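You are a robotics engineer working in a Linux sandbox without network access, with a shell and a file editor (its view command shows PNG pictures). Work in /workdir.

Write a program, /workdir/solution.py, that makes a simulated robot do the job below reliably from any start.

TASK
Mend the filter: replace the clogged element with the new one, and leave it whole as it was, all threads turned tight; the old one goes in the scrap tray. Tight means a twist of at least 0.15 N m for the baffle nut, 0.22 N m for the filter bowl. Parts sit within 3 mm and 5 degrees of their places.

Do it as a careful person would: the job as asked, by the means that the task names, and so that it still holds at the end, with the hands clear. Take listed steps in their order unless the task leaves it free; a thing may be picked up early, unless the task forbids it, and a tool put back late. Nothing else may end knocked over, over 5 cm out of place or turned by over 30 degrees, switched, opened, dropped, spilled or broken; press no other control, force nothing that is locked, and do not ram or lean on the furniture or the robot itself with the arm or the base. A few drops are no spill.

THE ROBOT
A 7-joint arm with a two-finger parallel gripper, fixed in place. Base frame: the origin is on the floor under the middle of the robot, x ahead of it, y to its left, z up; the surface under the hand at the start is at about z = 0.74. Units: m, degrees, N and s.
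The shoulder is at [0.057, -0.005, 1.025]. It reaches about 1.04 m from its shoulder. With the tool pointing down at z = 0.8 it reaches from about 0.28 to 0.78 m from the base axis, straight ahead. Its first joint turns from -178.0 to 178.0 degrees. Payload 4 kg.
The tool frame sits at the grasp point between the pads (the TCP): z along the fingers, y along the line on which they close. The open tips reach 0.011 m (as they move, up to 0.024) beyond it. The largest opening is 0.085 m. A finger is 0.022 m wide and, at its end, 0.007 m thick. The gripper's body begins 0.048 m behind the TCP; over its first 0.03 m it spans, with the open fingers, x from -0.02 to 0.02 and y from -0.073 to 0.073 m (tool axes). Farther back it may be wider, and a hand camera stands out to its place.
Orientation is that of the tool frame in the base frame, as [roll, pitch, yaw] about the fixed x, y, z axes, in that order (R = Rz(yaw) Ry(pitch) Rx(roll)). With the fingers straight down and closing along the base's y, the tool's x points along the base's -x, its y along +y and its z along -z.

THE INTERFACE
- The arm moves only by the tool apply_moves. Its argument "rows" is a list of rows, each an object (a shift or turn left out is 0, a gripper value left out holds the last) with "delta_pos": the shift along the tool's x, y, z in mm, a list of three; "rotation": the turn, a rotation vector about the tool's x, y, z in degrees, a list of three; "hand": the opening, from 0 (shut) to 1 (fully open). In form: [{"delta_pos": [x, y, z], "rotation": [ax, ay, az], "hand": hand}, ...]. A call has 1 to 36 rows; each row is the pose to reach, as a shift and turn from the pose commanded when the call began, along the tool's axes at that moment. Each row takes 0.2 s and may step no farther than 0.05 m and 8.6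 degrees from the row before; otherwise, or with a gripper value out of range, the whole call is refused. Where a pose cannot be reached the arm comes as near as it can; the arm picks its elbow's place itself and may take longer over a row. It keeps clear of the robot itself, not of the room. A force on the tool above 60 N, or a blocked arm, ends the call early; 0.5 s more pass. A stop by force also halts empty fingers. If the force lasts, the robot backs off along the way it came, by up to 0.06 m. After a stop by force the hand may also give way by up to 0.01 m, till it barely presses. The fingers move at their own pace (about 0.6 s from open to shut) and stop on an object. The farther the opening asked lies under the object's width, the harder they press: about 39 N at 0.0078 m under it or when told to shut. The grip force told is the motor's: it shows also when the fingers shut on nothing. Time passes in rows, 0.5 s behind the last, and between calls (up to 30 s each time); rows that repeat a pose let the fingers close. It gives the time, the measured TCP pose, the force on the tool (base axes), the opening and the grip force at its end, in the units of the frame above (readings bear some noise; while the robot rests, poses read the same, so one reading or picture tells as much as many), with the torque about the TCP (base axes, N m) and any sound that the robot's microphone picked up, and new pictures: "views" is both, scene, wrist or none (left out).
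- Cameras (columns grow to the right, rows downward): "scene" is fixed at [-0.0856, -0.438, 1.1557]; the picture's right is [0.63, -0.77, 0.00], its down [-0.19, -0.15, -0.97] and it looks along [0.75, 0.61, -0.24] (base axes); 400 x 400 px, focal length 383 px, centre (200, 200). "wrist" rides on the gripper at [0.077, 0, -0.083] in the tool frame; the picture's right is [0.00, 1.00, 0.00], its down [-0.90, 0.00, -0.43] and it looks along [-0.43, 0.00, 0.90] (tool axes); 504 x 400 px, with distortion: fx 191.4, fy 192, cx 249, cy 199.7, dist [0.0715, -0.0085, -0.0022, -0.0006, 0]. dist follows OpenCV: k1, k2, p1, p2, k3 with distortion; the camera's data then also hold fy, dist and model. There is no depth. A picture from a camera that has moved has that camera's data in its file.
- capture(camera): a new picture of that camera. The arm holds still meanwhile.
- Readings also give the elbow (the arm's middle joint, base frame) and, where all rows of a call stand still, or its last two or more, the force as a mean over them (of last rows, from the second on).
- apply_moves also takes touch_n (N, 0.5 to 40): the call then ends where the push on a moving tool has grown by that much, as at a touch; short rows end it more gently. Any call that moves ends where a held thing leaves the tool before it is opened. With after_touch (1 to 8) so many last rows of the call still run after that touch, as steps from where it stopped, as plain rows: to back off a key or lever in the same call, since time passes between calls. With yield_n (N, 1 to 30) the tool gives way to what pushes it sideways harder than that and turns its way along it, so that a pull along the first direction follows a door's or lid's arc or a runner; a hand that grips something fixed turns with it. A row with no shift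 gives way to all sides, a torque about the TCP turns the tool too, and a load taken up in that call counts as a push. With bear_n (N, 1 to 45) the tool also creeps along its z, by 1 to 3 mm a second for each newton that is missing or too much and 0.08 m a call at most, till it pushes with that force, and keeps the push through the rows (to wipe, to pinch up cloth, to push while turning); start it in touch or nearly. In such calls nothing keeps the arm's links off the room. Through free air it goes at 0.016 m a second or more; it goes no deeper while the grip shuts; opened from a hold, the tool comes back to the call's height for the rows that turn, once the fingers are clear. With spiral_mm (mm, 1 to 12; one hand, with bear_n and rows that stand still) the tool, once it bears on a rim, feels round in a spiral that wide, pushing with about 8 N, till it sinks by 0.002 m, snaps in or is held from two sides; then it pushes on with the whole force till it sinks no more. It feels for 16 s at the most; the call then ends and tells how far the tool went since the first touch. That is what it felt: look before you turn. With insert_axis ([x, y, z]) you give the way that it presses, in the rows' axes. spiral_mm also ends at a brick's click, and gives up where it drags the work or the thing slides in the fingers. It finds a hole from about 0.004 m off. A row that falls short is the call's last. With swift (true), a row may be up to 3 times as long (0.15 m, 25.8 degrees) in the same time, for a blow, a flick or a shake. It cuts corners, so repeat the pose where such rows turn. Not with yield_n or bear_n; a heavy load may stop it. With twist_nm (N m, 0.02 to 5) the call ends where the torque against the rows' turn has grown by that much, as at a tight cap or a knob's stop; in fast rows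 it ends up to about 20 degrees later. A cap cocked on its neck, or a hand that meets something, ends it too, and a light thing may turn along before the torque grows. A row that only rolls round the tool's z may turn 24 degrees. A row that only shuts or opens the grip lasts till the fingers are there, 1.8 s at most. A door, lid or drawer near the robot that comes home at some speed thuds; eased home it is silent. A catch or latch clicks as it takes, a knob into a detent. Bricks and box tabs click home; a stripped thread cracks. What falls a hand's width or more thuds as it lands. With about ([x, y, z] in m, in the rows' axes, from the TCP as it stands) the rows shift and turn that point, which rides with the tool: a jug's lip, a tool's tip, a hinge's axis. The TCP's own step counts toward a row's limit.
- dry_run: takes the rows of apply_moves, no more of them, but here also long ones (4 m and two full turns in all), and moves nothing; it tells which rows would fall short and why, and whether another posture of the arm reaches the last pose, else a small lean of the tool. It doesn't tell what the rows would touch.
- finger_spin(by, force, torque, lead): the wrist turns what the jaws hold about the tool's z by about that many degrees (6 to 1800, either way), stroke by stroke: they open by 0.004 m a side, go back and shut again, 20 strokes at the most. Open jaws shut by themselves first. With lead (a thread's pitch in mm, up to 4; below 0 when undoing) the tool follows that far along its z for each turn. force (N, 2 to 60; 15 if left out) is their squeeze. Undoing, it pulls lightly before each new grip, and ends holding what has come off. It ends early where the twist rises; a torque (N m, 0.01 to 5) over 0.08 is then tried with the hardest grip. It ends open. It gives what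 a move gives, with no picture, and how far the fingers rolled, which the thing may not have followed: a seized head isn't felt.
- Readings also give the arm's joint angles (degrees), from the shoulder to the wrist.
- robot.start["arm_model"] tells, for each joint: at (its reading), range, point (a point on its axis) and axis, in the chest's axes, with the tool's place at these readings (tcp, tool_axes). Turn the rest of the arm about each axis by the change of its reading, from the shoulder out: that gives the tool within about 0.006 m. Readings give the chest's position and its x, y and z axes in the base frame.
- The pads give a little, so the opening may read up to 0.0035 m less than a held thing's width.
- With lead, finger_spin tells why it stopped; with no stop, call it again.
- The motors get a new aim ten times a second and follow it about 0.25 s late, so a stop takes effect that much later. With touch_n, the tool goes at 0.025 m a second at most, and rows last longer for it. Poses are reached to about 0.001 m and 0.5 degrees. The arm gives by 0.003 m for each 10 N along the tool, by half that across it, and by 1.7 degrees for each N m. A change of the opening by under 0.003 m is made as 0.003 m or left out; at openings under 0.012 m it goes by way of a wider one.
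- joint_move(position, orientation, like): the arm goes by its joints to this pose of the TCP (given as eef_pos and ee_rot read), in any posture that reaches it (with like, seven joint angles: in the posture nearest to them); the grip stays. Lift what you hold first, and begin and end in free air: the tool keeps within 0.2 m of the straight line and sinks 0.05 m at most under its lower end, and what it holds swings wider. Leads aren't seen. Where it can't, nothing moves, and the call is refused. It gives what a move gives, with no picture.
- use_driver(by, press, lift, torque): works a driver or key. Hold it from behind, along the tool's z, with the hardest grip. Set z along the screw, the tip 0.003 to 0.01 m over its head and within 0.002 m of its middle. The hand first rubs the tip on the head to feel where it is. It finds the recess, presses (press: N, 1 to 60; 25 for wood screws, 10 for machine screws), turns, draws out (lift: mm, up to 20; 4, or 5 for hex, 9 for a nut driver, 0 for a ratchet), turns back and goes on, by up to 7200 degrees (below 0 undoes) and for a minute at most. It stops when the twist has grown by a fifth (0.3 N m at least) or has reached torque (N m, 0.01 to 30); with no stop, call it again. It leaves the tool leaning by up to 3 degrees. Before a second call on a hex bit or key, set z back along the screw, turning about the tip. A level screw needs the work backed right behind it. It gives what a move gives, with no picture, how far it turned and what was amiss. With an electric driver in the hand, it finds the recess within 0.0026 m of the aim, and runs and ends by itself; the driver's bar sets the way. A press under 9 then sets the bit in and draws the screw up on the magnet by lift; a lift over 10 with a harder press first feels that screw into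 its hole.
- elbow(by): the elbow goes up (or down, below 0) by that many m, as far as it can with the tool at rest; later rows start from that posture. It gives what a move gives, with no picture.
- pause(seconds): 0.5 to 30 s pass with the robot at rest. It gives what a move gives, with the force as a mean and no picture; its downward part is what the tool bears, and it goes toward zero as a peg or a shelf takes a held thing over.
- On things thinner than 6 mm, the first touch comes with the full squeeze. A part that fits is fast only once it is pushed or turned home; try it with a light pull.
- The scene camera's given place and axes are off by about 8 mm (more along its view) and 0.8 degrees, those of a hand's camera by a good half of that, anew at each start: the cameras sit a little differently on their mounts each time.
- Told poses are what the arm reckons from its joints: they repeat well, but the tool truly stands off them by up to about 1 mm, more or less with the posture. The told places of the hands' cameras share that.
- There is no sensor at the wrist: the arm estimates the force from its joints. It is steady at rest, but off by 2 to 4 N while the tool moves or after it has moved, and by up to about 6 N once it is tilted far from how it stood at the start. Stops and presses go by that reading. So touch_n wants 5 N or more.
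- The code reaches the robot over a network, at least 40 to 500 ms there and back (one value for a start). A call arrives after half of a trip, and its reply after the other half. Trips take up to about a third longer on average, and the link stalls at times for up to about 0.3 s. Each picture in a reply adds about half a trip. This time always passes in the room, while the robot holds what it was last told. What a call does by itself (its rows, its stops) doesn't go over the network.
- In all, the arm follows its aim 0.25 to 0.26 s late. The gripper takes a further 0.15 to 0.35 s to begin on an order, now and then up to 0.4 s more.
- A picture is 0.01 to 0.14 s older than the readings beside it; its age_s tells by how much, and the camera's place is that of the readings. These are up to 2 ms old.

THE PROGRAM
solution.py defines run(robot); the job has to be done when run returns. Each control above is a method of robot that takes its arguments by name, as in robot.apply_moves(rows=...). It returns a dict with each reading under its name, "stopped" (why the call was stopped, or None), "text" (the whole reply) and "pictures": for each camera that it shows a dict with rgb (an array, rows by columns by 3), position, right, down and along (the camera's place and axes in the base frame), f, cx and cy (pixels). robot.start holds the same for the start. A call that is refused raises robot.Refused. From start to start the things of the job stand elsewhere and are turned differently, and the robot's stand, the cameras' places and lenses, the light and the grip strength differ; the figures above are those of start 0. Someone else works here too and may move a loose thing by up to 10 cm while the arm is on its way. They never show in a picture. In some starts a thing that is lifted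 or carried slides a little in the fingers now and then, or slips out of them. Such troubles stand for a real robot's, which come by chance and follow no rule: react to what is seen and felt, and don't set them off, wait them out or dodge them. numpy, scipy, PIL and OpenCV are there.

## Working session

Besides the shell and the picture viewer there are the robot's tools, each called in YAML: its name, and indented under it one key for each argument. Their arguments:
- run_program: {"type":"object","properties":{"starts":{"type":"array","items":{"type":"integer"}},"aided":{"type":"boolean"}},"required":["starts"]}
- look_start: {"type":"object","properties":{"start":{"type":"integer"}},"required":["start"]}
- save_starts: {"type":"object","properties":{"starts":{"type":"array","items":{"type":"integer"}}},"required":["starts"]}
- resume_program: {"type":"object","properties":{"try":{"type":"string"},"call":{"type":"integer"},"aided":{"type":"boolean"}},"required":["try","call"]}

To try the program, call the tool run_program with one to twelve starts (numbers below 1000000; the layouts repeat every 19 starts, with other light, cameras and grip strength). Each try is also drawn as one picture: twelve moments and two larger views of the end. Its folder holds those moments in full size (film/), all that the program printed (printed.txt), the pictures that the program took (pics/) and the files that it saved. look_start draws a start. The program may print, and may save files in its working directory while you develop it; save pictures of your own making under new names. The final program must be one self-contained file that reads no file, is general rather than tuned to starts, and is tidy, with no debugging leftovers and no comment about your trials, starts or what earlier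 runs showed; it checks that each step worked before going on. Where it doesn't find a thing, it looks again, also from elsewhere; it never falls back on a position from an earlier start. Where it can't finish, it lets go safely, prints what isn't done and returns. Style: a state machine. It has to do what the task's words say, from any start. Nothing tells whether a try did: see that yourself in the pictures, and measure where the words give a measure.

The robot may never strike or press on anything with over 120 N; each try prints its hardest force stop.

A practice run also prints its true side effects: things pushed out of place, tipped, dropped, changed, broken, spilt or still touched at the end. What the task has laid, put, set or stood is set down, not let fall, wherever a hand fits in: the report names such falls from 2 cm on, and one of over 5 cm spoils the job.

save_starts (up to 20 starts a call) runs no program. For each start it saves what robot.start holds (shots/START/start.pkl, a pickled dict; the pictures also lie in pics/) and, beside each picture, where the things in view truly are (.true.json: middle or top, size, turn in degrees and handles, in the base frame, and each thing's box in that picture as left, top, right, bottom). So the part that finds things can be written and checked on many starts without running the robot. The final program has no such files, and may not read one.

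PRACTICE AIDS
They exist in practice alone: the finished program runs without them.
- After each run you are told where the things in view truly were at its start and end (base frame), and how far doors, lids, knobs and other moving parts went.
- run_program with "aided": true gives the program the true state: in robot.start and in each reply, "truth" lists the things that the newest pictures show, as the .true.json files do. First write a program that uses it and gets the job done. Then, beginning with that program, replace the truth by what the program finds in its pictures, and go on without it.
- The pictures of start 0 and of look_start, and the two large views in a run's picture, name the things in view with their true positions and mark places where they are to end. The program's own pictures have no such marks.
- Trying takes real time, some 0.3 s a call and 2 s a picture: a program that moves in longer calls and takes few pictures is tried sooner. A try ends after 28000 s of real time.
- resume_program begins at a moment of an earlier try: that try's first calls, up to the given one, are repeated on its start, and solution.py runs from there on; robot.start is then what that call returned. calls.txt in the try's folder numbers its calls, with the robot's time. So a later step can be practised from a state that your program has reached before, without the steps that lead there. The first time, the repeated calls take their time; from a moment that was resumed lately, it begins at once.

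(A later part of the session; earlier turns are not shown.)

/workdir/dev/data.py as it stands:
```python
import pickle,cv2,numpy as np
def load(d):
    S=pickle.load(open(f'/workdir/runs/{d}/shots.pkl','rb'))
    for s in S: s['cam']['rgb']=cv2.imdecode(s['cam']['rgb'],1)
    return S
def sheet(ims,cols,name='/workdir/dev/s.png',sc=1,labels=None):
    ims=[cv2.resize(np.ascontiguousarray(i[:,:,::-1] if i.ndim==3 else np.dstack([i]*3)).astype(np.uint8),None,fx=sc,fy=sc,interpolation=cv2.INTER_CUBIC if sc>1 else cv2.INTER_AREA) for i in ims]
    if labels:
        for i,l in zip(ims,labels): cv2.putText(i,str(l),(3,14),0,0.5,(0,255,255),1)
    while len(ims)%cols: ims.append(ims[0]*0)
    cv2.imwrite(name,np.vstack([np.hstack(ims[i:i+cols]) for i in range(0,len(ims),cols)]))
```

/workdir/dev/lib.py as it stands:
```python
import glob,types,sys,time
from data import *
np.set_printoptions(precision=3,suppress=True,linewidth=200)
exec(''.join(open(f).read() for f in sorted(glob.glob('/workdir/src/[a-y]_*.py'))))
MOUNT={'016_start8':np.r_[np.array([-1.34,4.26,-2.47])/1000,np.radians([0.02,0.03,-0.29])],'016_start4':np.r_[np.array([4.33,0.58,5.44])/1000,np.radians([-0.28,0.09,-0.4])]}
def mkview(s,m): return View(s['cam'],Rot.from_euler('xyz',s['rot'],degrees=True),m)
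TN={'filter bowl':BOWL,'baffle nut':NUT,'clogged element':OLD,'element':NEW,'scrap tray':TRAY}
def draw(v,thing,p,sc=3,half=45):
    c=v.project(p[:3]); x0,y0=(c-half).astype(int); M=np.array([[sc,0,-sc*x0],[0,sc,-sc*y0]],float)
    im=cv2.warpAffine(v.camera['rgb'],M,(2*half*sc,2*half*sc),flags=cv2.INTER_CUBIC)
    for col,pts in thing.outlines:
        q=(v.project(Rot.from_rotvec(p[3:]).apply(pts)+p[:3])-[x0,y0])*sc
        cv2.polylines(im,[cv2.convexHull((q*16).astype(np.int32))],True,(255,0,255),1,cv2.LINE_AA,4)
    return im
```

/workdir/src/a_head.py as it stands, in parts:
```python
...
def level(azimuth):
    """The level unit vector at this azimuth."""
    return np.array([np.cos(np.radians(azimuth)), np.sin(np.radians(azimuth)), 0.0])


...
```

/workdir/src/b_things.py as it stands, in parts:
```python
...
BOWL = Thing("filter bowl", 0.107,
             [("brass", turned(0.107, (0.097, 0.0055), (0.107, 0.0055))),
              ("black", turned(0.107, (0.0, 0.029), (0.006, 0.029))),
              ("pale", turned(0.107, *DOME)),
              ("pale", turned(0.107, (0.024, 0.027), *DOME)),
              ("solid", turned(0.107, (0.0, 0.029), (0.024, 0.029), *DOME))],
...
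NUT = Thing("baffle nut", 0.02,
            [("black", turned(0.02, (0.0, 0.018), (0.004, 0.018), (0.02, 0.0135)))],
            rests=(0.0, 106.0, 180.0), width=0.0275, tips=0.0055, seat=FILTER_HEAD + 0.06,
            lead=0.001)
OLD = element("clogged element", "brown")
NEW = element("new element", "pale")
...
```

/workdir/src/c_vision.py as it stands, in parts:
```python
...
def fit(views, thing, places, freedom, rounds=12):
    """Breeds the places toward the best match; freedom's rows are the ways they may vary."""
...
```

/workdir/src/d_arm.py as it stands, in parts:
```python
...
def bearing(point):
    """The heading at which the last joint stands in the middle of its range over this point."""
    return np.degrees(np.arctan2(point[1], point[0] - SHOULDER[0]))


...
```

```bash
cd /workdir; for s in 8 13 18 1 12 16; do echo == $s; grep -E "^[0-9]+ [0-9]+ put_on" runs/019_start$s/log.txt | cut -c1-135; done; sed -n 44,75p runs/019_start8/log.txt | cut -c1-250
```

```text
== 8
165 449 put_on<install [667.5, -97.8, 841.7, 89.0, 0.1, -0.3] F[1.1, 1.5, 0.4] Tz-0.07 op0.0291 j[-51, 63, 45, 74, 73] ["stopped in row
196 512 put_on<install [667.3, -97.8, 842.0, 82.1, -0.1, -0.2] F[-0.6, -0.9, -0.8] Tz-0.21 op0.0299 j[-49, 62, 43, 73, 67] ["stopped in
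233 588 put_on<install [667.8, -97.4, 877.9, 115.7, 0.0, -0.1] F[-0.2, 0.1, 0.2] Tz0.03 op0.0273 j[-54, 60, 46, 79, 100] ["stopped in r
312 804 put_on<install [667.8, -97.5, 869.1, 115.6, 0.0, -0.1] F[0.5, 0.9, 0.2] Tz-0.13 op0.0533 j[-70, 60, 60, 86, 94] ["stopped in ro
== 13
220 470 put_on<install [668.1, -148.9, 841.9, 88.0, 0.0, 0.1] F[-0.2, -0.2, -2.3] Tz0.33 op0.0292 j[-35, 59, 31, 71, 85] ["stopped in r
252 519 put_on<install [668.5, -149.3, 842.1, 86.4, 0.1, -0.0] F[0.7, -0.5, 0.1] Tz0.26 op0.0295 j[-34, 59, 30, 71, 84] ["stopped in ro
274 546 put_on<install [668.7, -148.3, 877.0, 111.1, 0.2, 0.1] F[1.1, -0.8, 0.5] Tz0.16 op0.0274 j[-39, 56, 33, 76, 107] ["stopped in r
345 716 put_on<install [668.8, -148.5, 869.2, 111.0, 0.2, 0.2] F[0.9, -0.6, -0.1] Tz0.19 op0.0536 j[-70, 56, 61, 87, 96] ["stopped in r
== 18
145 386 put_on<install [717.6, -97.0, 841.6, 104.0, 0.1, 0.0] F[2.1, 0.2, 1.2] Tz0.39 op0.029 j[-39, 45, 35, 79, 98] ["stopped in row 2
176 444 put_on<install [718.2, -97.2, 841.2, 95.5, 0.0, -0.1] F[2.8, 0.5, -1.4] Tz0.4 op0.029 j[-37, 46, 33, 78, 90] ["stopped in row 2
215 528 put_on<install [718.1, -96.9, 842.3, 95.4, -0.1, 0.2] F[2.5, 0.0, 0.6] Tz0.33 op0.0287 j[-44, 45, 40, 80, 87] ["stopped in row 
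245 584 put_on<install [718.4, -97.3, 841.6, 95.7, -0.0, 0.0] F[1.3, -1.0, -0.7] Tz0.44 op0.0301 j[-44, 45, 40, 80, 88] ["stopped in ro
281 648 put_on<install [717.9, -97.2, 841.7, 95.3, 0.0, -0.1] F[2.4, 1.0, 0.5] Tz0.29 op0.029 j[-43, 45, 39, 80, 87] ["stopped in row 2
312 706 put_on<install [717.7, -97.0, 842.1, 95.2, 0.1, 0.1] F[1.5, -1.8, -0.5] Tz0.28 op0.0301 j[-43, 45, 39, 80, 87] ["stopped in row
347 767 put_on<install [718.1, -96.8, 841.7, 95.4, -0.1, 0.4] F[1.7, -2.8, 0.0] Tz0.3 op0.0287 j[-43, 44, 39, 80, 87] ["stopped in row 
376 822 put_on<install [718.0, -97.1, 838.7, 95.6, 0.0, -0.0] F[0.5, -3.4, -1.1] Tz0.33 op0.0287 j[-44, 46, 40, 80, 87] ["stopped in ro
423 914 put_on<install [718.1, -97.3, 852.0, 35.1, 0.1, -0.0] F[1.6, -0.9, -1.3] Tz0.3 op0.0287 j[-30, 45, 26, 78, 32] ["stopped in row
455 974 put_on<install [717.9, -97.8, 841.8, 95.7, -0.1, -0.1] F[0.1, -2.6, 0.4] Tz0.32 op0.0301 j[-38, 46, 34, 78, 90] ["stopped in ro
478 1010 put_on<install [718.1, -97.3, 882.3, 116.6, 0.0, -0.1] F[1.7, -1.0, -1.6] Tz0.36 op0.028 j[-41, 42, 36, 84, 111] ["stopped in 
554 1218 put_on<install [717.8, -96.9, 867.6, 116.6, -0.0, 0.0] F[1.6, 0.7, 2.6] Tz0.41 op0.0536 j[-52, 43, 46, 85, 107] ["stopped in r
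== 1
141 310 put_on<install [618.9, -98.5, 852.7, 22.3, -0.2, -0.1] F[2.5, 1.8, -0.2] Tz-0.03 op0.0291 j[-42, 75, 35, 66, 8] ["stopped in ro
171 358 put_on<install [619.5, -98.3, 853.0, 93.4, -0.1, 0.1] F[1.8, 0.8, 0.2] Tz0.01 op0.0296 j[-55, 74, 47, 72, 72] ["stopped in row 
201 404 put_on<install [618.6, -98.8, 842.2, 93.7, -0.1, -0.1] F[1.5, 2.8, 1.2] Tz0.09 op0.0291 j[-53, 75, 46, 70, 73] ["stopped in row
232 451 put_on<install [618.8, -98.2, 842.2, 93.3, 0.2, -0.2] F[2.1, 0.4, -0.3] Tz0.07 op0.0288 j[-52, 75, 45, 69, 73] ["stopped in row
263 498 put_on<install [618.8, -98.6, 841.5, 93.4, -0.0, 0.2] F[2.3, 0.7, 1.0] Tz0.08 op0.0296 j[-52, 75, 45, 69, 74] ["stopped in row 
296 547 put_on<install [619.2, -98.7, 852.6, 93.3, -0.1, 0.1] F[1.3, -0.9, -2.3] Tz0.09 op0.0301 j[-51, 74, 43, 70, 75] ["stopped in ro
327 592 put_on<install [619.1, -99.2, 890.7, 93.3, 0.1, -0.1] F[2.8, 0.5, -0.7] Tz-0.14 op0.0301 j[-51, 72, 40, 74, 77] ["stopped in ro
358 640 put_on<install [618.7, -98.9, 841.7, 93.7, 0.0, -0.1] F[1.7, 1.1, 1.4] Tz0.06 op0.0296 j[-48, 75, 41, 67, 76] ["stopped in row 
394 691 put_on<install [618.9, -98.8, 842.0, 93.5, -0.2, -0.2] F[-0.3, 0.9, 0.9] Tz0.03 op0.0288 j[-46, 76, 40, 66, 76] ["stopped in ro
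423 737 put_on<install [618.8, -98.8, 841.7, 93.5, 0.0, -0.1] F[-0.6, -0.2, 1.2] Tz0.04 op0.0291 j[-46, 75, 39, 66, 77] ["stopped in ro
459 790 put_on<install [619.0, -98.5, 841.5, 93.6, -0.1, 0.1] F[0.9, -0.1, -0.8] Tz0.08 op0.0296 j[-45, 75, 39, 66, 77] ["stopped in ro
490 837 put_on<install [619.1, -98.5, 841.9, 94.0, -0.1, 0.1] F[0.9, 1.7, 0.4] Tz0.07 op0.0301 j[-44, 75, 38, 66, 78] ["stopped in row 
524 888 put_on<install [618.7, -99.1, 842.1, 93.4, -0.2, -0.0] F[1.2, -0.3, 0.0] Tz0.11 op0.0301 j[-44, 75, 38, 66, 78] ["stopped in ro
560 940 put_on<install [619.0, -99.1, 852.3, 93.2, -0.1, -0.2] F[1.2, -0.3, -2.8] Tz-0.11 op0.0296 j[-44, 75, 37, 66, 78] ["stopped in 
== 12
144 344 put_on<install [568.1, -197.5, 837.4, 89.5, -0.1, -0.1] F[-0.1, 1.4, 4.3] Tz-0.09 op0.0288 j[-56, 81, 48, 68, 76] 
174 397 put_on<install [567.8, -197.2, 841.8, 81.9, -0.0, -0.0] F[0.4, -0.4, 1.6] Tz-0.03 op0.03 j[-55, 81, 47, 68, 70] ["stopped in ro
203 449 put_on<install [567.9, -197.3, 842.3, 82.1, 0.2, 0.1] F[-0.9, -0.9, 0.4] Tz0.01 op0.03 j[-54, 80, 46, 67, 71] ["stopped in row 
238 506 put_on<install [567.4, -197.8, 842.5, 81.9, -0.0, -0.2] F[0.2, 0.6, 2.1] Tz0.0 op0.0297 j[-52, 81, 45, 66, 71] ["stopped in row
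275 566 put_on<install [567.7, -198.3, 841.8, 81.8, 0.1, 0.1] F[-0.1, -0.1, 2.8] Tz-0.07 op0.0291 j[-52, 80, 45, 67, 71] ["stopped in r
307 621 put_on<install [567.9, -197.6, 841.8, 81.9, -0.1, 0.0] F[0.0, -0.2, 1.8] Tz-0.05 op0.03 j[-52, 81, 44, 66, 72] ["stopped in row
340 677 put_on<install [567.4, -196.9, 842.2, 81.6, -0.1, 0.0] F[0.0, 0.4, 2.2] Tz0.07 op0.0297 j[-51, 81, 44, 66, 71] ["stopped in row
372 732 put_on<install [567.9, -197.7, 842.0, 81.7, 0.1, -0.3] F[-0.6, -0.4, 2.6] Tz0.02 op0.0291 j[-51, 81, 43, 65, 72] ["stopped in r
405 787 put_on<install [567.6, -197.5, 841.8, 82.0, -0.1, -0.1] F[-0.9, 0.9, 0.9] Tz0.01 op0.0297 j[-50, 81, 43, 66, 72] ["stopped in r
437 842 put_on<install [567.8, -197.9, 841.8, 81.7, -0.2, -0.2] F[-0.5, -0.4, 2.2] Tz-0.02 op0.0291 j[-50, 81, 43, 65, 72] ["stopped in
456 871 put_on<install [567.7, -196.6, 877.8, 103.3, 0.1, 0.0] F[1.3, 0.1, 1.5] Tz-0.01 op0.0279 j[-56, 78, 44, 72, 93] ["stopped in ro
521 1041 put_on<install [567.8, -197.5, 868.5, 103.9, 0.1, 0.1] F[-1.0, 0.6, 0.9] Tz-0.09 op0.054 j[-86, 78, 70, 90, 80] ["stopped in r
== 16
138 366 put_on<install [667.7, -197.5, 841.6, 85.0, 0.2, -0.2] F[0.7, 0.7, -0.5] Tz0.19 op0.0296 j[-45, 55, 40, 76, 83] ["stopped in ro
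156 396 put_on<install [667.7, -197.0, 877.8, 106.8, -0.0, 0.1] F[0.6, 0.9, 1.6] Tz0.04 op0.0273 j[-48, 52, 42, 81, 105] ["stopped in r
234 600 put_on<install [667.9, -197.8, 873.6, 106.7, -0.1, -0.0] F[0.2, 2.7, 0.2] Tz0.23 op0.0533 j[-67, 52, 58, 87, 98] ["stopped in r
44 124 fingers<regrip<take_off [667.8, -97.8, 868.4, 115.9, 0.2, -0.0] F[0.0, 1.7, -0.6] Tz-0.15 op0.0681 j[-57, 60, 48, 80, 99] 
45 129 regrip<take_off<remove [667.3, -97.3, 868.4, -133.9, 0.2, -0.2] F[-0.6, -0.2, 0.4] Tz-0.26 op0.0681 j[61, 63, -50, 81, -96] 
46 131 fingers<close_on<regrip [667.7, -98.0, 868.3, -133.8, 0.1, -0.2] F[0.4, -2.4, 1.3] Tz-0.23 op0.0541 j[61, 63, -50, 81, -96] 
47 136 take_off<remove [667.2, -97.4, 874.4, 116.1, 0.2, 0.1] F[-1.1, -0.2, -1.5] Tz-0.15 op0.0541 j[-60, 60, 51, 82, 98] 
48 138 take_off<remove [667.2, -96.9, 883.4, 116.1, 0.3, 0.1] F[2.3, 0.9, -3.4] Tz-0.19 op0.0541 j[-60, 59, 50, 83, 99] ["stopped in row 6: the force on the tool changed by as much as was asked; the commanded pose now lies on the row's line, as far a
49 140 fingers<release<take_off [667.3, -97.0, 883.6, 116.1, 0.3, 0.1] F[1.3, 0.9, -0.3] Tz-0.16 op0.0764 j[-60, 59, 50, 83, 99] 
50 142 release<take_off<remove [666.7, -97.4, 965.7, 116.1, 0.3, 0.1] F[-0.8, 1.3, 0.1] Tz-0.12 op0.0764 j[-61, 50, 47, 92, 103] 
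51 144 fingers<release<take_off [666.7, -97.5, 966.0, 116.1, 0.3, 0.1] F[-1.2, 1.3, -0.1] Tz-0.1 op0.0853 j[-61, 50, 47, 92, 103] 
>>> take the bowl off: the filter bowl does not come off
52 145 fingers<let_go [666.7, -97.5, 966.0, 116.1, 0.3, 0.1] F[-0.9, 1.2, 0.1] Tz-0.11 op0.0853 j[-61, 50, 47, 92, 103] 
53 146 let_go [666.7, -97.5, 966.0, 116.1, 0.3, 0.1] F[-1.0, 1.3, -0.2] Tz-0.1 op0.0853 j[-61, 50, 47, 92, 103] 
54 148 fingers<let_go [666.7, -97.5, 966.0, 116.1, 0.3, 0.1] F[-1.0, 1.2, -0.2] Tz-0.11 op0.0853 j[-61, 50, 47, 92, 103] 
55 149 travel<look_at<locate [667.0, -97.0, 1010.3, 111.1, 0.1, -0.2] F[-0.9, 0.1, -0.1] Tz-0.12 op0.0853 j[-61, 43, 47, 98, 100] 
56 149 look<look_at<locate [667.0, -97.0, 1010.3, 111.1, 0.1, -0.2] SHOT11 {'element': ([0.617, 0.138, 0.765], 0), 'filter ': ([0.668, -0.098, 0.852], 0)}
57 158 travel<look_at<locate [666.5, -96.3, 1018.2, -128.8, -0.0, -0.2] F[-0.1, 0.5, -2.2] Tz-0.35 op0.0853 j[-20, 43, 14, 92, -126] 
58 158 look<look_at<locate [666.5, -96.3, 1018.2, -128.8, -0.0, -0.2] SHOT12 {'element': ([0.617, 0.138, 0.765], 0), 'filter ': ([0.668, -0.098, 0.852], 0)}
59 163 travel<grip_on_filter<take_off [667.1, -97.2, 939.2, -134.1, 0.2, 0.1] F[-0.3, 0.6, 1.7] Tz-0.14 op0.0853 j[-19, 54, 14, 80, -133] 
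60 164 fingers<grip_on_filter<take_off [667.1, -97.2, 939.5, -134.1, 0.2, 0.1] F[-0.1, 0.5, 1.3] Tz-0.13 op0.0785 j[-19, 54, 14, 80, -133] 
61 169 grip_on_filter<take_off<remove [667.5, -97.2, 867.0, -134.1, 0.1, 0.1] F[-1.4, 0.1, 0.8] Tz-0.2 op0.0785 j[-17, 61, 14, 69, -133] 
62 170 trim<grip_on_filter<take_off [667.3, -98.1, 868.4, -134.1, -0.2, -0.4] F[-0.6, 1.7, -0.8] Tz-0.06 op0.0785 j[-17, 62, 14, 69, -134] 
63 172 trim<grip_on_filter<take_off [666.5, -97.4, 866.7, -134.1, 0.2, 0.1] F[-1.5, 1.8, -0.5] Tz-0.06 op0.0785 j[-17, 61, 14, 69, -133] 
64 174 fingers<close_on<grip_on_filter [667.6, -98.5, 867.5, -134.2, 0.1, -0.1] F[0.7, 1.2, -0.8] Tz-0.14 op0.0541 j[-17, 61, 14, 69, -133] 
65 180 take_off<remove [667.0, -96.8, 872.8, 115.6, 0.5, 0.1] F[-1.3, 1.9, -1.7] Tz-0.1 op0.0541 j[-68, 60, 57, 85, 95] 
66 182 take_off<remove [666.7, -97.1, 893.9, 115.6, 0.4, 0.2] F[0.5, 1.2, -2.0] Tz-0.19 op0.0541 j[-68, 58, 56, 87, 96] 
67 184 travel<land<set_aside [667.2, -97.0, 943.6, 115.6, 0.4, 0.2] F[-2.1, 1.2, -1.1] Tz0.04 op0.0541 j[-68, 52, 54, 92, 99] 
68 187 travel<land<set_aside [602.5, 7.4, 872.5, 106.3, -0.0, 0.1] F[0.1, 2.7, -0.7] Tz-0.19 op0.0 j[-67, 79, 54, 77, 68] ['heard: thud', 'stopped in row 10: the held thing left the tool; the commanded pose is now the measured one']
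>>> take the bowl off: the filter bowl slipped out of the fingers
69 188 fingers<let_go [602.5, 7.4, 872.6, 106.3, -0.1, 0.1] F[-0.6, 2.2, 0.0] Tz-0.19 op0.0221 j[-67, 79, 54, 77, 68] 
70 190 let_go [602.3, 7.2, 960.5, 106.3, -0.1, 0.1] F[-0.6, 1.2, 0.1] Tz-0.11 op0.0221 j[-71, 71, 49, 87, 72] 
71 192 fingers<let_go [602.3, 7.2, 960.0, 106.3, -0.0, 0.1] F[-0.8, 1.6, 0.4] Tz-0.1 op0.0853 j[-71, 71, 49, 87, 72] 
72 194 travel<look_at<locate [602.2, 7.5, 937.2, 105.8, -0.0, 0.1] F[-0.2, 0.3, 1.1] Tz-0.17 op0.0853 j[-70, 74, 50, 84, 71] 
73 194 look<look_at<locate [602.2, 7.5, 937.2, 105.8, -0.0, 0.1] SHOT13 {'element': ([0.617, 0.138, 0.765], 0), 'baffle ': ([0.668, -0.098, 0.852], 0), 'filter ': ([0.611, -0.011, 0.793], 0), 'clogged': ([0.668, -0.098, 0.817], 0)}
```

```bash
cd /workdir/dev; cat > t6.py <<'E'
from lib import *
ims=[];labs=[]
for st in (8,13,18,1,12,16):
    S=load(f'019_start{st}'); seen=set()
    for i,s in enumerate(S):
        if 'height_on_filter' in s['tag']:
            z=round(s['pos'][2],2); tr=s['truth']
            thing={0.94:BOWL,0.91:NUT}.get(z) or (OLD if 'first' in s['tag'] else NEW)
            key=(thing.name,'first' in s['tag'])
            v=mkview(s,s['mount']); hd=bearing(s['axis'])+90
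            sc,p=fit([v],thing,[*s['axis'],thing.seat,0,0,0],np.array([[0,0,.004,0,0,0],[*0.001*level(hd+90),0,0,0]]))
            n=[k for k,t in TN.items() if t is thing][0]
            print(st,i,thing.name,round(sc,2),round((p[2]-thing.seat)*1000,1),tr.get(n,{}).get('centre'),(s['axis']*1000).round(1))
            if key not in seen and thing in (OLD,NEW): ims.append(draw(v,thing,p,4,40)); labs.append(f'{st} {i}')
            seen.add(key)
sheet(ims,4,labels=labs)
E
python t6.py
```

```text
8 10 filter bowl 0.56 -0.3 [0.668, -0.098, 0.846] [667.  -97.5]
8 15 baffle nut 0.84 -2.1 [0.668, -0.098, 0.852] [667.  -97.5]
8 17 clogged element 0.84 -0.3 [0.668, -0.098, 0.817] [667.  -97.5]
8 25 new element 0.54 3.3 [0.668, -0.098, 0.817] [667.  -97.5]
8 29 new element 0.51 1.7 [0.668, -0.097, 0.817] [667.  -97.5]
8 36 baffle nut 0.9 -2.3 [0.668, -0.098, 0.852] [667.  -97.5]
8 40 filter bowl 0.56 -0.1 [0.668, -0.098, 0.846] [667.  -97.5]
13 10 filter bowl 0.5 0.8 [0.668, -0.148, 0.846] [ 668.7 -148.7]
13 12 baffle nut 0.8 -2.9 [0.668, -0.148, 0.852] [ 668.7 -148.7]
13 14 clogged element 0.78 0.2 [0.668, -0.148, 0.817] [ 668.7 -148.7]
13 35 new element 0.48 3.4 [0.668, -0.149, 0.817] [ 668.7 -148.7]
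13 39 new element 0.44 2.0 [0.668, -0.148, 0.817] [ 668.7 -148.7]
13 43 baffle nut 0.79 -2.0 [0.668, -0.148, 0.852] [ 668.7 -148.7]
13 47 filter bowl 0.5 0.3 [0.668, -0.148, 0.846] [ 668.7 -148.7]
18 10 filter bowl 0.57 -0.2 [0.718, -0.098, 0.846] [718.  -96.7]
18 12 baffle nut 0.82 -2.5 [0.718, -0.098, 0.852] [718.  -96.7]
18 14 clogged element 0.81 -0.6 [0.718, -0.098, 0.817] [718.  -96.7]
18 22 new element 0.48 2.0 [0.718, -0.098, 0.817] [718.  -96.7]
18 26 new element 0.48 2.6 [0.718, -0.098, 0.817] [718.  -96.7]
18 31 new element 0.47 1.9 [0.718, -0.098, 0.817] [718.  -96.7]
18 35 new element 0.46 2.1 [0.718, -0.098, 0.817] [718.  -96.7]
18 39 new element 0.47 2.0 [0.718, -0.098, 0.817] [718.  -96.7]
18 43 new element 0.48 1.5 [0.718, -0.098, 0.817] [718.  -96.7]
18 47 new element 0.45 1.9 [0.718, -0.097, 0.817] [718.  -96.7]
18 51 new element 0.45 1.6 [0.718, -0.097, 0.817] [718.  -96.7]
18 59 new element 0.48 1.6 [0.718, -0.098, 0.817] [718.  -96.7]
18 63 new element 0.45 1.4 [0.718, -0.097, 0.817] [718.  -96.7]
18 67 baffle nut 0.86 -2.3 [0.718, -0.098, 0.852] [718.  -96.7]
18 71 filter bowl 0.56 -0.2 [0.718, -0.098, 0.846] [718.  -96.7]
1 10 filter bowl 0.52 -0.5 [0.618, -0.098, 0.846] [619.1 -98.7]
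1 12 baffle nut 0.78 -1.8 [0.618, -0.098, 0.852] [619.1 -98.7]
1 14 clogged element 0.83 -0.4 [0.618, -0.098, 0.817] [619.1 -98.7]
1 22 new element 0.55 2.7 [0.618, -0.098, 0.817] [619.1 -98.7]
1 26 new element 0.55 2.7 [0.618, -0.098, 0.817] [619.1 -98.7]
1 30 new element 0.5 1.7 [0.618, -0.097, 0.817] [619.1 -98.7]
1 34 new element 0.5 1.8 [0.618, -0.098, 0.817] [619.1 -98.7]
1 38 new element 0.5 1.7 [0.618, -0.098, 0.817] [619.1 -98.7]
1 42 new element 0.55 2.6 [0.618, -0.098, 0.817] [619.1 -98.7]
1 46 new element 0.54 2.5 [0.618, -0.098, 0.817] [619.1 -98.7]
1 50 new element 0.52 2.3 [0.618, -0.098, 0.817] [619.1 -98.7]
1 54 new element 0.51 2.4 [0.619, -0.098, 0.817] [619.1 -98.7]
1 58 new element 0.5 2.5 [0.619, -0.098, 0.817] [619.1 -98.7]
1 62 new element 0.49 1.8 [0.618, -0.098, 0.817] [619.1 -98.7]
1 66 new element 0.53 2.4 [0.619, -0.098, 0.817] [619.1 -98.7]
1 70 new element 0.52 2.3 [0.618, -0.098, 0.817] [619.1 -98.7]
1 74 new element 0.54 2.5 [0.618, -0.098, 0.817] [619.1 -98.7]
12 10 filter bowl 0.55 -0.7 [0.568, -0.198, 0.846] [ 567.4 -197.5]
12 12 baffle nut 0.84 -1.8 [0.568, -0.198, 0.852] [ 567.4 -197.5]
12 14 clogged element 0.82 -0.0 [0.568, -0.198, 0.817] [ 567.4 -197.5]
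12 22 new element 0.52 2.1 [0.568, -0.198, 0.817] [ 567.4 -197.5]
12 26 new element 0.49 2.1 [0.568, -0.197, 0.817] [ 567.4 -197.5]
12 30 new element 0.52 2.9 [0.568, -0.198, 0.817] [ 567.4 -197.5]
12 34 new element 0.51 2.9 [0.567, -0.198, 0.817] [ 567.4 -197.5]
12 38 new element 0.51 2.8 [0.567, -0.198, 0.817] [ 567.4 -197.5]
12 42 new element 0.51 2.3 [0.567, -0.198, 0.817] [ 567.4 -197.5]
12 46 new element 0.52 2.6 [0.567, -0.198, 0.817] [ 567.4 -197.5]
12 50 new element 0.49 2.1 [0.568, -0.197, 0.817] [ 567.4 -197.5]
12 54 new element 0.5 2.1 [0.567, -0.198, 0.817] [ 567.4 -197.5]
12 58 new element 0.5 1.9 [0.568, -0.197, 0.817] [ 567.4 -197.5]
12 62 baffle nut 0.85 -1.5 [0.568, -0.198, 0.852] [ 567.4 -197.5]
12 66 filter bowl 0.55 -0.3 [0.568, -0.198, 0.846] [ 567.4 -197.5]
16 10 filter bowl 0.56 -0.3 [0.668, -0.198, 0.846] [ 667.4 -197.8]
16 12 baffle nut 0.76 -3.1 [0.668, -0.198, 0.852] [ 667.4 -197.8]
16 14 clogged element 0.79 -0.8 [0.668, -0.198, 0.817] [ 667.4 -197.8]
16 22 new element 0.48 1.0 [0.668, -0.198, 0.817] [ 667.4 -197.8]
16 26 baffle nut 0.79 -3.2 [0.668, -0.198, 0.852] [ 667.4 -197.8]
16 30 filter bowl 0.56 -0.6 [0.668, -0.198, 0.846] [ 667.4 -197.8]
```

View /workdir/dev/s.png

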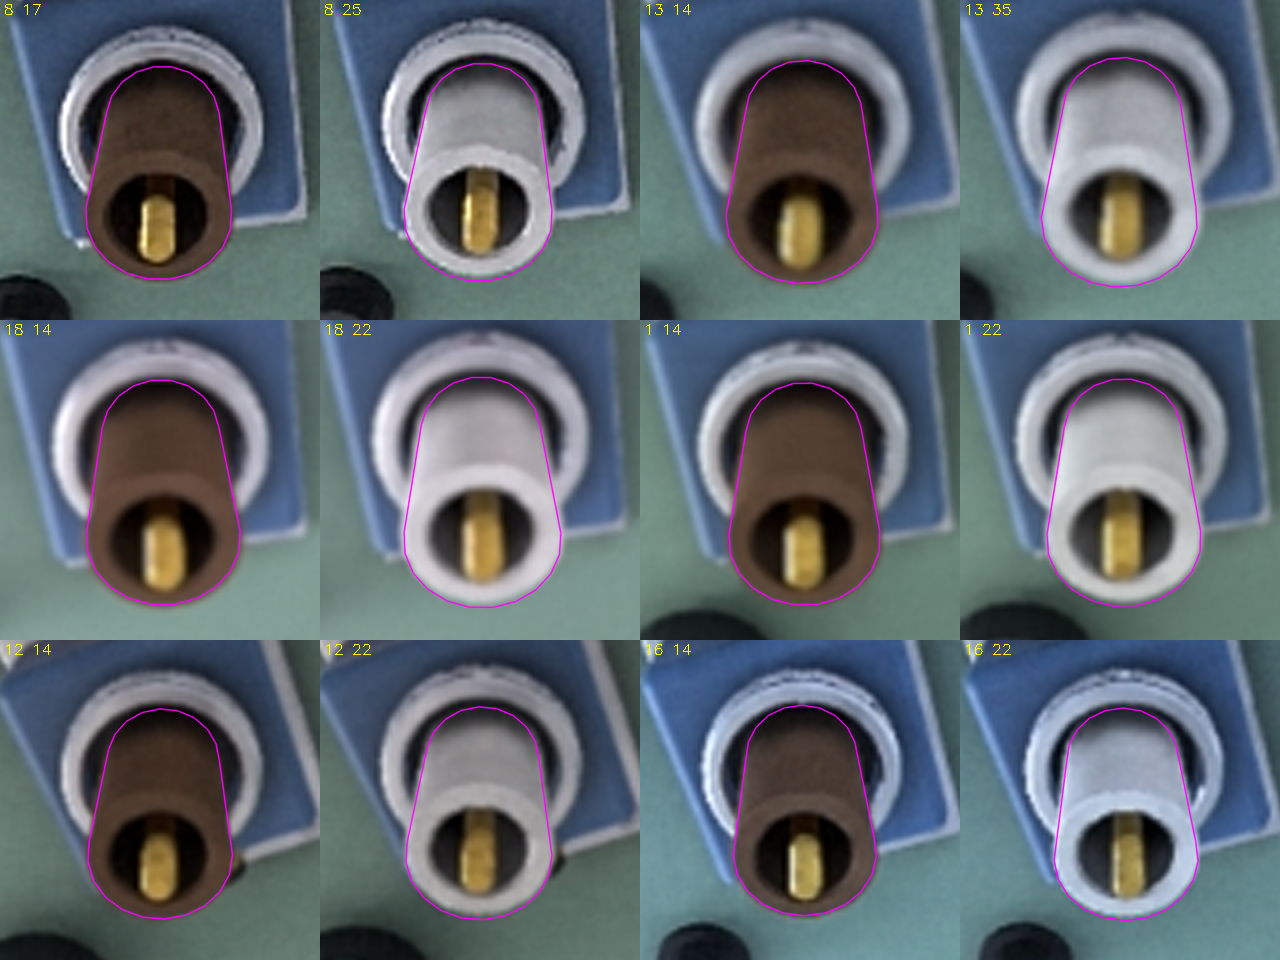

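```bash
cd /workdir/dev; cat > t7.py <<'E'
from lib import *
import sys
for d in sys.argv[1:]:
    S=load(d); print(d)
    for i,s in enumerate(S):
        if s['held']:
            n={'new element':'element'}.get(s['held'],s['held']); t=s['truth'].get(n)
            if t:
                R=Rot.from_euler('xyz',s['rot'],degrees=True); rel=R.inv().apply(np.array(t['centre'])-s['pos'])
                print('  ',i,s['n'],n[:7],s['tag'][:18],(rel*1000).round(1),'exp',(s['hold'][:3]*1000).round(1),'tilt',t['tilt'])
            else: print('  ',i,n,'no truth')
E
python t7.py 019_start8 019_start13 019_start18 019_start16; sed -n 183,195p ../runs/019_start18/log.txt | cut -c1-220;  sed -n 398,412p ../runs/019_start18/log.txt | cut -c1-280
```

```text
019_start8
   18 137 clogged look<look_at<locat [-1.4 -0.2 24.9] exp [ 0.   0.  24.9] tilt 15
   19 139 clogged look<scrap [-0.8  0.5 24.9] exp [ 0.   0.  24.9] tilt 1
   24 164 element look<put_on<instal [-0.2  0.  24.5] exp [ 0.   0.  24.9] tilt 0
   28 195 element look<put_on<instal [ 0.1  0.2 24.9] exp [ 0.   0.  24.9] tilt 0
   35 232 baffle  look<put_on<instal [-0.5 -0.5 19.5] exp [ 0.   0.  19.5] tilt 0
   39 311 filter  look<put_on<instal [-0.6  0.  16.7] exp [ 0.   0.  16.5] tilt 1
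019_start13
   15 116 clogged look<look_at<locat [-0.3  0.4 25.6] exp [ 0.   0.  24.9] tilt 0
   16 118 clogged look<scrap [ 0.1 -0.3 24.8] exp [ 0.   0.  24.9] tilt 0
   34 219 element look<put_on<instal [ 0.2 -0.7 25.1] exp [ 0.   0.  24.9] tilt 0
   38 251 element look<put_on<instal [ 1.5  0.1 25.4] exp [ 0.   0.  24.9] tilt 0
   42 273 baffle  look<put_on<instal [ 0.4 -0.4 18.6] exp [ 0.   0.  19.5] tilt 0
   46 344 filter  look<put_on<instal [ 0.1 -0.7 17.8] exp [ 0.   0.  16.5] tilt 1
019_start18
   15 117 clogged look<look_at<locat [-1.   1.  25.4] exp [ 0.   0.  24.9] tilt 15
   16 119 clogged look<scrap [-0.4  0.5 25.8] exp [ 0.   0.  24.9] tilt 5
   21 144 element look<put_on<instal [-0.4  0.2 24.4] exp [ 0.   0.  24.9] tilt 0
   25 175 element look<put_on<instal [-1.1 -0.1 24.7] exp [ 0.   0.  24.9] tilt 0
   30 214 element look<put_on<instal [-1.1  0.1 25.6] exp [ 0.   0.  24.9] tilt 0
   34 244 element look<put_on<instal [-0.1  0.6 23.5] exp [ 0.   0.  24.9] tilt 0
   38 280 element look<put_on<instal [-0.9 -0.1 24.3] exp [ 0.   0.  24.9] tilt 0
   42 311 element look<put_on<instal [-0.7  0.7 24.9] exp [ 0.   0.  24.9] tilt 0
   46 346 element look<put_on<instal [-0.7  0.4 24.6] exp [ 0.   0.  24.9] tilt 1
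   50 375 element look<put_on<instal [-0.7 -0.7 24.8] exp [ 0.   0.  24.9] tilt 0
   58 422 element look<put_on<instal [ 0.1 -0.  24.5] exp [ 0.   0.  24.9] tilt 0
   62 454 element look<put_on<instal [ 0.  0. 25.] exp [ 0.   0.  24.9] tilt 0
   66 477 baffle  look<put_on<instal [-2.3 -0.2 18.9] exp [ 0.   0.  19.5] tilt 0
   70 553 filter  look<put_on<instal [-0.6  0.  15.8] exp [ 0.   0.  16.5] tilt 0
019_start16
   15 112 clogged look<look_at<locat [-0.3  0.6 25.2] exp [ 0.   0.  24.9] tilt 0
   16 114 clogged look<scrap [ 0.1  0.4 24. ] exp [ 0.   0.  24.9] tilt 0
   21 137 element look<put_on<instal [-0.6  0.6 25.3] exp [ 0.   0.  24.9] tilt 0
   25 155 baffle  look<put_on<instal [-1.2  0.5 19.5] exp [ 0.   0.  19.5] tilt 0
   29 233 filter  look<put_on<instal [-0.4 -0.  15.1] exp [ 0.   0.  16.5] tilt 0
182 453 trim<height_on_filter<install [718.3, -96.6, 886.4, 81.3, 0.0, 0.0] F[1.9, -1.4, -2.0] Tz0.18 op0.0851 j[-34, 41, 30, 83, 78] 
183 453 look<height_on_filter<install [718.3, -96.6, 886.4, 81.3, 0.0, 0.0] SHOT26 {'element': ([0.718, -0.098, 0.817], 0), 'baffle ': ([0.619, -0.172, 0.75], 0), 'filter ': ([0.62, -0.01, 0.793], 0), 'clogged': ([0.794,
>>> The new element is not home and tight; it comes off for another go.
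184 455 travel<grip_on_filter<take_off [718.4, -96.7, 883.3, 81.3, 0.0, 0.0] F[2.4, -0.5, -1.3] Tz0.4 op0.0851 j[-34, 42, 30, 83, 78] 
185 456 fingers<grip_on_filter<take_off [718.3, -96.7, 882.4, 81.3, 0.0, 0.0] F[1.5, -0.5, -1.1] Tz0.43 op0.0532 j[-34, 42, 30, 83, 78] 
186 459 grip_on_filter<take_off<install [717.9, -96.4, 844.6, 81.3, 0.0, 0.0] F[2.0, -0.6, 0.1] Tz0.29 op0.0532 j[-34, 45, 30, 78, 76] 
187 461 fingers<close_on<grip_on_filter [717.8, -96.5, 844.8, 81.3, -0.0, -0.1] F[2.2, -0.6, 0.2] Tz0.28 op0.0301 j[-34, 45, 30, 78, 76] 
188 463 take_off<install [718.2, -96.8, 865.2, 81.3, -0.0, -0.1] F[1.3, 1.5, -2.4] Tz0.24 op0.0301 j[-34, 44, 30, 80, 77] 
189 464 travel<land<set_aside [718.4, -96.1, 919.3, 81.3, -0.0, -0.1] F[4.7, 0.4, -2.3] Tz0.12 op0.0301 j[-34, 37, 29, 88, 79] 
190 468 travel<land<set_aside [599.9, -89.3, 809.5, 95.1, 0.0, -0.0] F[3.1, -1.6, -0.6] Tz0.47 op0.0301 j[-37, 82, 34, 57, 79] 
191 471 land<set_aside<install [599.9, -89.4, 777.4, 95.1, 0.0, -0.0] F[1.6, -4.0, -0.6] Tz0.37 op0.0287 j[-35, 83, 36, 54, 78] 
>>> fit the new element: the new element did not come to stand on anything
192 473 travel<land<set_aside [600.1, -89.9, 802.5, 95.1, -0.0, 0.1] F[2.3, 1.0, 0.0] Tz0.03 op0.0287 j[-36, 82, 34, 56, 79] 
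389 846 land<set_aside<install [600.1, -90.3, 792.4, 95.6, 0.0, -0.1] F[0.6, -1.8, 0.2] Tz0.28 op0.0301 j[-44, 82, 42, 58, 75] ["stopped in row 9: the force on the tool changed by as much as was asked; the commanded pose now lies on the row's line, as far alo"]
390 848 fingers<release<land [600.1, -90.3, 792.4, 95.6, 0.0, -0.1] F[0.9, -1.9, -0.3] Tz0.3 op0.0508 j[-44, 82, 42, 58, 75] 
391 849 release<land<set_aside [599.4, -89.6, 840.0, 95.6, 0.0, -0.1] F[2.0, -2.3, -0.8] Tz0.08 op0.0508 j[-46, 80, 39, 64, 77] 
392 850 fingers<release<land [599.3, -89.7, 840.1, 95.6, 0.0, -0.1] F[2.1, -2.2, -0.7] Tz0.06 op0.0847 j[-46, 80, 39, 64, 77] 
393 852 travel<look_at<locate [600.0, -90.0, 880.0, 95.6, 0.0, -0.1] F[2.5, 1.4, -2.1] Tz0.15 op0.0847 j[-47, 78, 37, 68, 79] 
394 852 look<look_at<locate [600.0, -90.0, 880.0, 95.6, 0.0, -0.1] SHOT52 {'element': ([0.6, -0.091, 0.765], 0), 'baffle ': ([0.619, -0.172, 0.75], 0), 'filter ': ([0.62, -0.01, 0.793], 0), 'clogged': ([0.794, 0.015, 0.769], 0)}
395 854 fingers<pick<install [599.8, -89.9, 879.7, 95.6, 0.0, -0.1] F[2.3, 1.5, -2.0] Tz0.16 op0.0847 j[-47, 78, 37, 68, 79] 
396 857 travel<pick<install [599.9, -90.3, 827.6, 95.6, 0.0, -0.1] F[0.9, -0.9, -2.3] Tz0.28 op0.0847 j[-44, 81, 39, 62, 77] 
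397 857 look<pick<install [599.9, -90.3, 827.6, 95.6, 0.0, -0.1] SHOT53 {'element': ([0.6, -0.091, 0.765], 0), 'baffle ': ([0.619, -0.172, 0.75], 0), 'filter ': ([0.62, -0.01, 0.793], 0)}
398 859 fingers<pick<install [600.0, -90.2, 827.8, 95.6, 0.0, -0.1] F[1.0, -0.9, -2.3] Tz0.29 op0.0528 j[-44, 81, 39, 62, 77] 
399 860 pick<install [599.8, -90.0, 814.3, 95.6, 0.0, -0.1] F[3.3, -1.6, -1.0] Tz0.25 op0.0528 j[-45, 82, 41, 61, 75] 
400 862 pick<install [599.4, -90.4, 789.3, 95.6, 0.0, -0.0] F[2.2, -2.7, 0.0] Tz0.31 op0.0528 j[-43, 83, 42, 58, 74] 
401 865 fingers<close_on<pick [599.6, -90.5, 789.6, 95.6, 0.0, -0.1] F[2.3, -2.6, 0.0] Tz0.31 op0.0301 j[-43, 83, 42, 58, 74] 
402 866 travel<put_on<install [599.2, -90.2, 802.2, 95.6, 0.0, -0.1] F[0.4, -0.4, -2.2] Tz0.12 op0.0301 j[-44, 82, 42, 59, 75] 
403 868 travel<put_on<install [653.7, -92.9, 882.1, 95.6, 0.1, -0.1] F[4.1, -2.1, -3.4] Tz0.23 op0.0 j[-46, 64, 37, 75, 82] ['stopped in row 6: the held thing left the tool; the commanded pose is now the measured one']
```

```bash
cd /workdir; sed -n '186,194p' runs/019_start18/calls.txt | cut -c1-400; sed -n 192,200p runs/019_start18/log.txt | cut -c1-220; echo; sed -n 138,147p runs/019_start12/log.txt | cut -c1-220; grep -E " land<" runs/019_start*/log.txt | cut -c1-150 | grep -v fingers | awk '{print $1,$3,$6,$10,$11,$12,$14,$20}' | head -70
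```

```text
186 458.9 s apply_moves
187 460.6 s apply_moves
188 462.7 s apply_moves
189 464.5 s apply_moves
190 467.8 s apply_moves
191 471.1 s apply_moves
192 472.7 s apply_moves
193 474.2 s apply_moves
194 477.5 s apply_moves
190 468 travel<land<set_aside [599.9, -89.3, 809.5, 95.1, 0.0, -0.0] F[3.1, -1.6, -0.6] Tz0.47 op0.0301 j[-37, 82, 34, 57, 79] 
191 471 land<set_aside<install [599.9, -89.4, 777.4, 95.1, 0.0, -0.0] F[1.6, -4.0, -0.6] Tz0.37 op0.0287 j[-35, 83, 36, 54, 78] 
>>> fit the new element: the new element did not come to stand on anything
192 473 travel<land<set_aside [600.1, -89.9, 802.5, 95.1, -0.0, 0.1] F[2.3, 1.0, 0.0] Tz0.03 op0.0287 j[-36, 82, 34, 56, 79] 
193 474 travel<land<set_aside [600.4, -90.1, 809.5, 95.6, -0.0, 0.0] F[1.9, 1.0, -0.4] Tz0.06 op0.0287 j[-37, 82, 34, 57, 80] 
194 478 land<set_aside<let_go [600.5, -90.4, 777.8, 95.6, -0.0, 0.1] F[1.7, -0.3, -0.1] Tz0.5 op0.0287 j[-36, 83, 37, 54, 78] 
195 479 let_go [600.9, -90.4, 777.5, 95.6, -0.0, 0.0] F[2.2, -0.7, 1.5] Tz0.56 op0.0287 j[-36, 83, 37, 54, 78] ["stopped in row 2: the force on the tool changed by as much as was asked; the commanded pose now lies on the
196 481 fingers<let_go [600.8, -90.3, 777.6, 95.6, -0.0, 0.1] F[2.1, -0.8, 1.3] Tz0.55 op0.0511 j[-36, 83, 37, 54, 78] 
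197 482 let_go [599.4, -90.1, 867.7, 95.7, -0.1, -0.2] F[3.6, -0.3, -0.6] Tz0.17 op0.0511 j[-40, 79, 32, 64, 82] 

138 327 trim<pick<install [594.8, 140.1, 789.4, 90.0, 0.3, 0.2] F[0.1, 0.7, 0.8] Tz-0.08 op0.0531 j[-51, 81, 49, 63, 41] 
139 329 fingers<close_on<pick [594.8, 140.2, 789.4, 90.0, 0.3, 0.2] F[0.1, 0.8, 0.8] Tz-0.08 op0.0288 j[-51, 81, 49, 63, 41] 
140 330 travel<put_on<install [594.1, 140.6, 801.4, 90.0, 0.3, 0.2] F[0.3, 0.4, -0.9] Tz-0.05 op0.0288 j[-52, 81, 48, 64, 42] 
141 336 travel<put_on<install [568.5, -198.2, 917.2, 90.0, 0.3, 0.2] F[-0.2, 2.0, 0.4] Tz-0.05 op0.0288 j[-61, 74, 44, 78, 80] 
142 337 trim<put_on<install [567.7, -197.4, 918.9, 89.5, -0.1, -0.1] F[-0.2, 0.0, -0.5] Tz-0.12 op0.0288 j[-60, 75, 44, 78, 80] 
143 337 look<put_on<install [567.7, -197.4, 918.9, 89.5, -0.1, -0.1] SHOT21 {'element': ([0.568, -0.198, 0.894], 1), 'baffle ': ([0.479, -0.109, 0.75], 0), 'filter ': ([0.481, -0.291, 0.793], 0), 'clogged': ([0.549, -0.0
144 344 put_on<install [568.1, -197.5, 837.4, 89.5, -0.1, -0.1] F[-0.1, 1.4, 4.3] Tz-0.09 op0.0288 j[-56, 81, 48, 68, 76] 
145 345 fingers<release<install [567.9, -197.5, 836.2, 89.5, -0.1, -0.1] F[-0.3, 0.3, 2.0] Tz-0.18 op0.0513 j[-56, 81, 48, 68, 76] 
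146 347 release<install [567.6, -197.6, 884.5, 89.5, -0.1, -0.1] F[-0.8, 0.0, -0.1] Tz-0.18 op0.0513 j[-59, 78, 46, 73, 78] 
147 348 fingers<release<install [567.7, -197.6, 884.5, 89.5, -0.1, -0.1] F[-0.8, 0.1, 0.0] Tz-0.19 op0.0852 j[-59, 78, 46, 73, 78] 
runs/019_start1/log.txt:50 land<set_aside<remove 811.2, F[1.4, 0.8, 2.0] op0.0541 
runs/019_start1/log.txt:99 land<set_aside<remove 770.2, F[2.0, 0.1, 1.6] op0.028 [
runs/019_start1/log.txt:118 land<scrap 793.7, F[2.5, -0.5, 0.4] op0.0296 ["stopped
runs/019_start1/log.txt:154 land<set_aside<install 792.9, F[0.9, 1.1, 0.1] op0.0291 
runs/019_start1/log.txt:184 land<set_aside<install 792.4, F[0.9, 0.3, 1.5] op0.0291 
runs/019_start1/log.txt:216 land<set_aside<install 792.4, F[1.5, 1.1, 0.8] op0.0296 
runs/019_start1/log.txt:247 land<set_aside<install 792.1, F[1.1, -0.1, 2.1] op0.0301 
runs/019_start1/log.txt:280 land<set_aside<install 792.0, F[2.2, -0.9, 0.2] op0.0301 
runs/019_start1/log.txt:310 land<set_aside<install 792.6, F[1.1, 1.4, -0.4] op0.0296 
runs/019_start1/log.txt:342 land<set_aside<install 793.4, F[1.0, 1.1, 0.6] op0.0291 
runs/019_start1/log.txt:373 land<set_aside<install 791.8, F[2.5, -0.8, 0.7] op0.0296 
runs/019_start1/log.txt:407 land<set_aside<install 792.7, F[1.0, 0.6, 0.8] op0.0301 
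runs/019_start1/log.txt:438 land<set_aside<install 792.8, F[3.1, 0.6, -0.6] op0.0301 
runs/019_start1/log.txt:472 land<set_aside<install 791.8, F[1.0, -0.7, -0.9] op0.0296 
runs/019_start1/log.txt:507 land<set_aside<install 792.7, F[1.5, 1.3, 0.7] op0.0291 
runs/019_start1/log.txt:539 land<set_aside<install 792.9, F[1.2, 0.0, 0.2] op0.0291 
runs/019_start1/log.txt:574 land<set_aside<install 793.2, F[1.6, -0.2, 0.0] op0.0301 
runs/019_start12/log.txt:51 land<set_aside<remove 810.3, F[-1.4, 0.1, 1.3] op0.0531 
runs/019_start12/log.txt:99 land<set_aside<remove 770.1, F[0.5, -0.7, 1.9] op0.0279 
runs/019_start12/log.txt:120 land<scrap 794.2, F[-0.9, 0.3, 2.4] op0.0297 ["stopped
runs/019_start12/log.txt:157 land<set_aside<install 792.4, F[0.6, 1.3, 1.8] op0.0297 
runs/019_start12/log.txt:187 land<set_aside<install 792.0, F[-0.3, 0.9, 2.2] op0.0297 
runs/019_start12/log.txt:217 land<set_aside<install 790.9, F[-0.4, 0.9, 2.1] op0.0288 
runs/019_start12/log.txt:255 land<set_aside<install 792.8, F[-2.3, 0.4, 0.3] op0.0291 
runs/019_start12/log.txt:289 land<set_aside<install 792.9, F[0.4, 1.3, 2.3] op0.0291 
runs/019_start12/log.txt:322 land<set_aside<install 792.5, F[0.6, 1.3, 2.5] op0.0291 
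runs/019_start12/log.txt:353 land<set_aside<install 792.1, F[-1.0, 0.6, 2.4] op0.0297 
runs/019_start12/log.txt:386 land<set_aside<install 792.0, F[-1.8, 0.3, 0.7] op0.0291 
runs/019_start12/log.txt:418 land<set_aside<install 791.8, F[-0.4, -0.2, 2.8] op0.0297 
runs/019_start13/log.txt:51 land<set_aside<remove 810.2, F[-0.3, -0.1, 0.6] op0.054 
runs/019_start13/log.txt:99 land<set_aside<remove 769.8, F[0.3, -2.4, 0.1] op0.0281 
runs/019_start13/log.txt:120 land<scrap 794.0, F[-1.0, -0.2, -0.6] op0.0299 ["stopped
runs/019_start13/log.txt:143 land<set_aside<install 796.6, F[1.2, 1.2, -1.2] op0.0295 
runs/019_start13/log.txt:161 land<set_aside<install 796.4, F[1.4, -0.5, -1.0] op0.0295 
runs/019_start13/log.txt:178 land<set_aside<install 794.7, F[-0.5, -1.5, -1.6] op0.0292 
runs/019_start13/log.txt:197 land<set_aside<install 794.5, F[0.7, -0.9, -0.6] op0.0295 
runs/019_start13/log.txt:233 land<set_aside<install 792.7, F[0.6, -0.2, -0.5] op0.0295 
runs/019_start16/log.txt:50 land<set_aside<remove 810.7, F[-0.1, 0.0, 1.7] op0.0541 [
runs/019_start16/log.txt:97 land<set_aside<remove 769.7, F[-0.9, 0.1, 1.4] op0.0281 
runs/019_start16/log.txt:116 land<scrap 793.8, F[0.3, 0.2, 1.6] op0.0296 ["stopped
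runs/019_start18/log.txt:51 land<set_aside<remove 809.9, F[1.8, 0.1, -1.2] op0.0536 
runs/019_start18/log.txt:100 land<set_aside<remove 767.3, F[3.4, -1.1, 1.2] op0.0269 
runs/019_start18/log.txt:121 land<scrap 794.8, F[4.3, 1.1, 1.1] op0.0297 ["stopped
runs/019_start18/log.txt:158 land<set_aside<install 789.9, F[2.0, 1.9, -0.7] op0.029 
runs/019_start18/log.txt:191 land<set_aside<install 777.4, F[1.6, -4.0, -0.6] op0.0287 
runs/019_start18/log.txt:194 land<set_aside<let_go 777.8, F[1.7, -0.3, -0.1] op0.0287 
runs/019_start18/log.txt:228 land<set_aside<install 792.1, F[2.3, -0.6, 0.3] op0.0301 
runs/019_start18/log.txt:260 land<set_aside<install 792.3, F[0.0, -1.2, 0.8] op0.029 
runs/019_start18/log.txt:294 land<set_aside<install 792.8, F[1.9, 1.0, 1.4] op0.0301 
runs/019_start18/log.txt:325 land<set_aside<install 809.8, F[2.8, -2.1, 1.6] op0.0287 
runs/019_start18/log.txt:360 land<set_aside<install 809.6, F[1.9, -1.6, -1.6] op0.0287 
runs/019_start18/log.txt:389 land<set_aside<install 792.4, F[0.6, -1.8, 0.2] op0.0301 
runs/019_start18/log.txt:439 land<set_aside<install 792.1, F[2.4, -0.5, 0.2] op0.0301 
runs/019_start8/log.txt:121 land<set_aside<remove 769.2, F[-0.9, 0.6, 0.1] op0.0268 
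runs/019_start8/log.txt:141 land<scrap 793.9, F[-1.4, 0.3, 0.4] op0.0296 ["stopped
runs/019_start8/log.txt:178 land<set_aside<install 793.3, F[-0.7, 0.2, -0.1] op0.0291 
```

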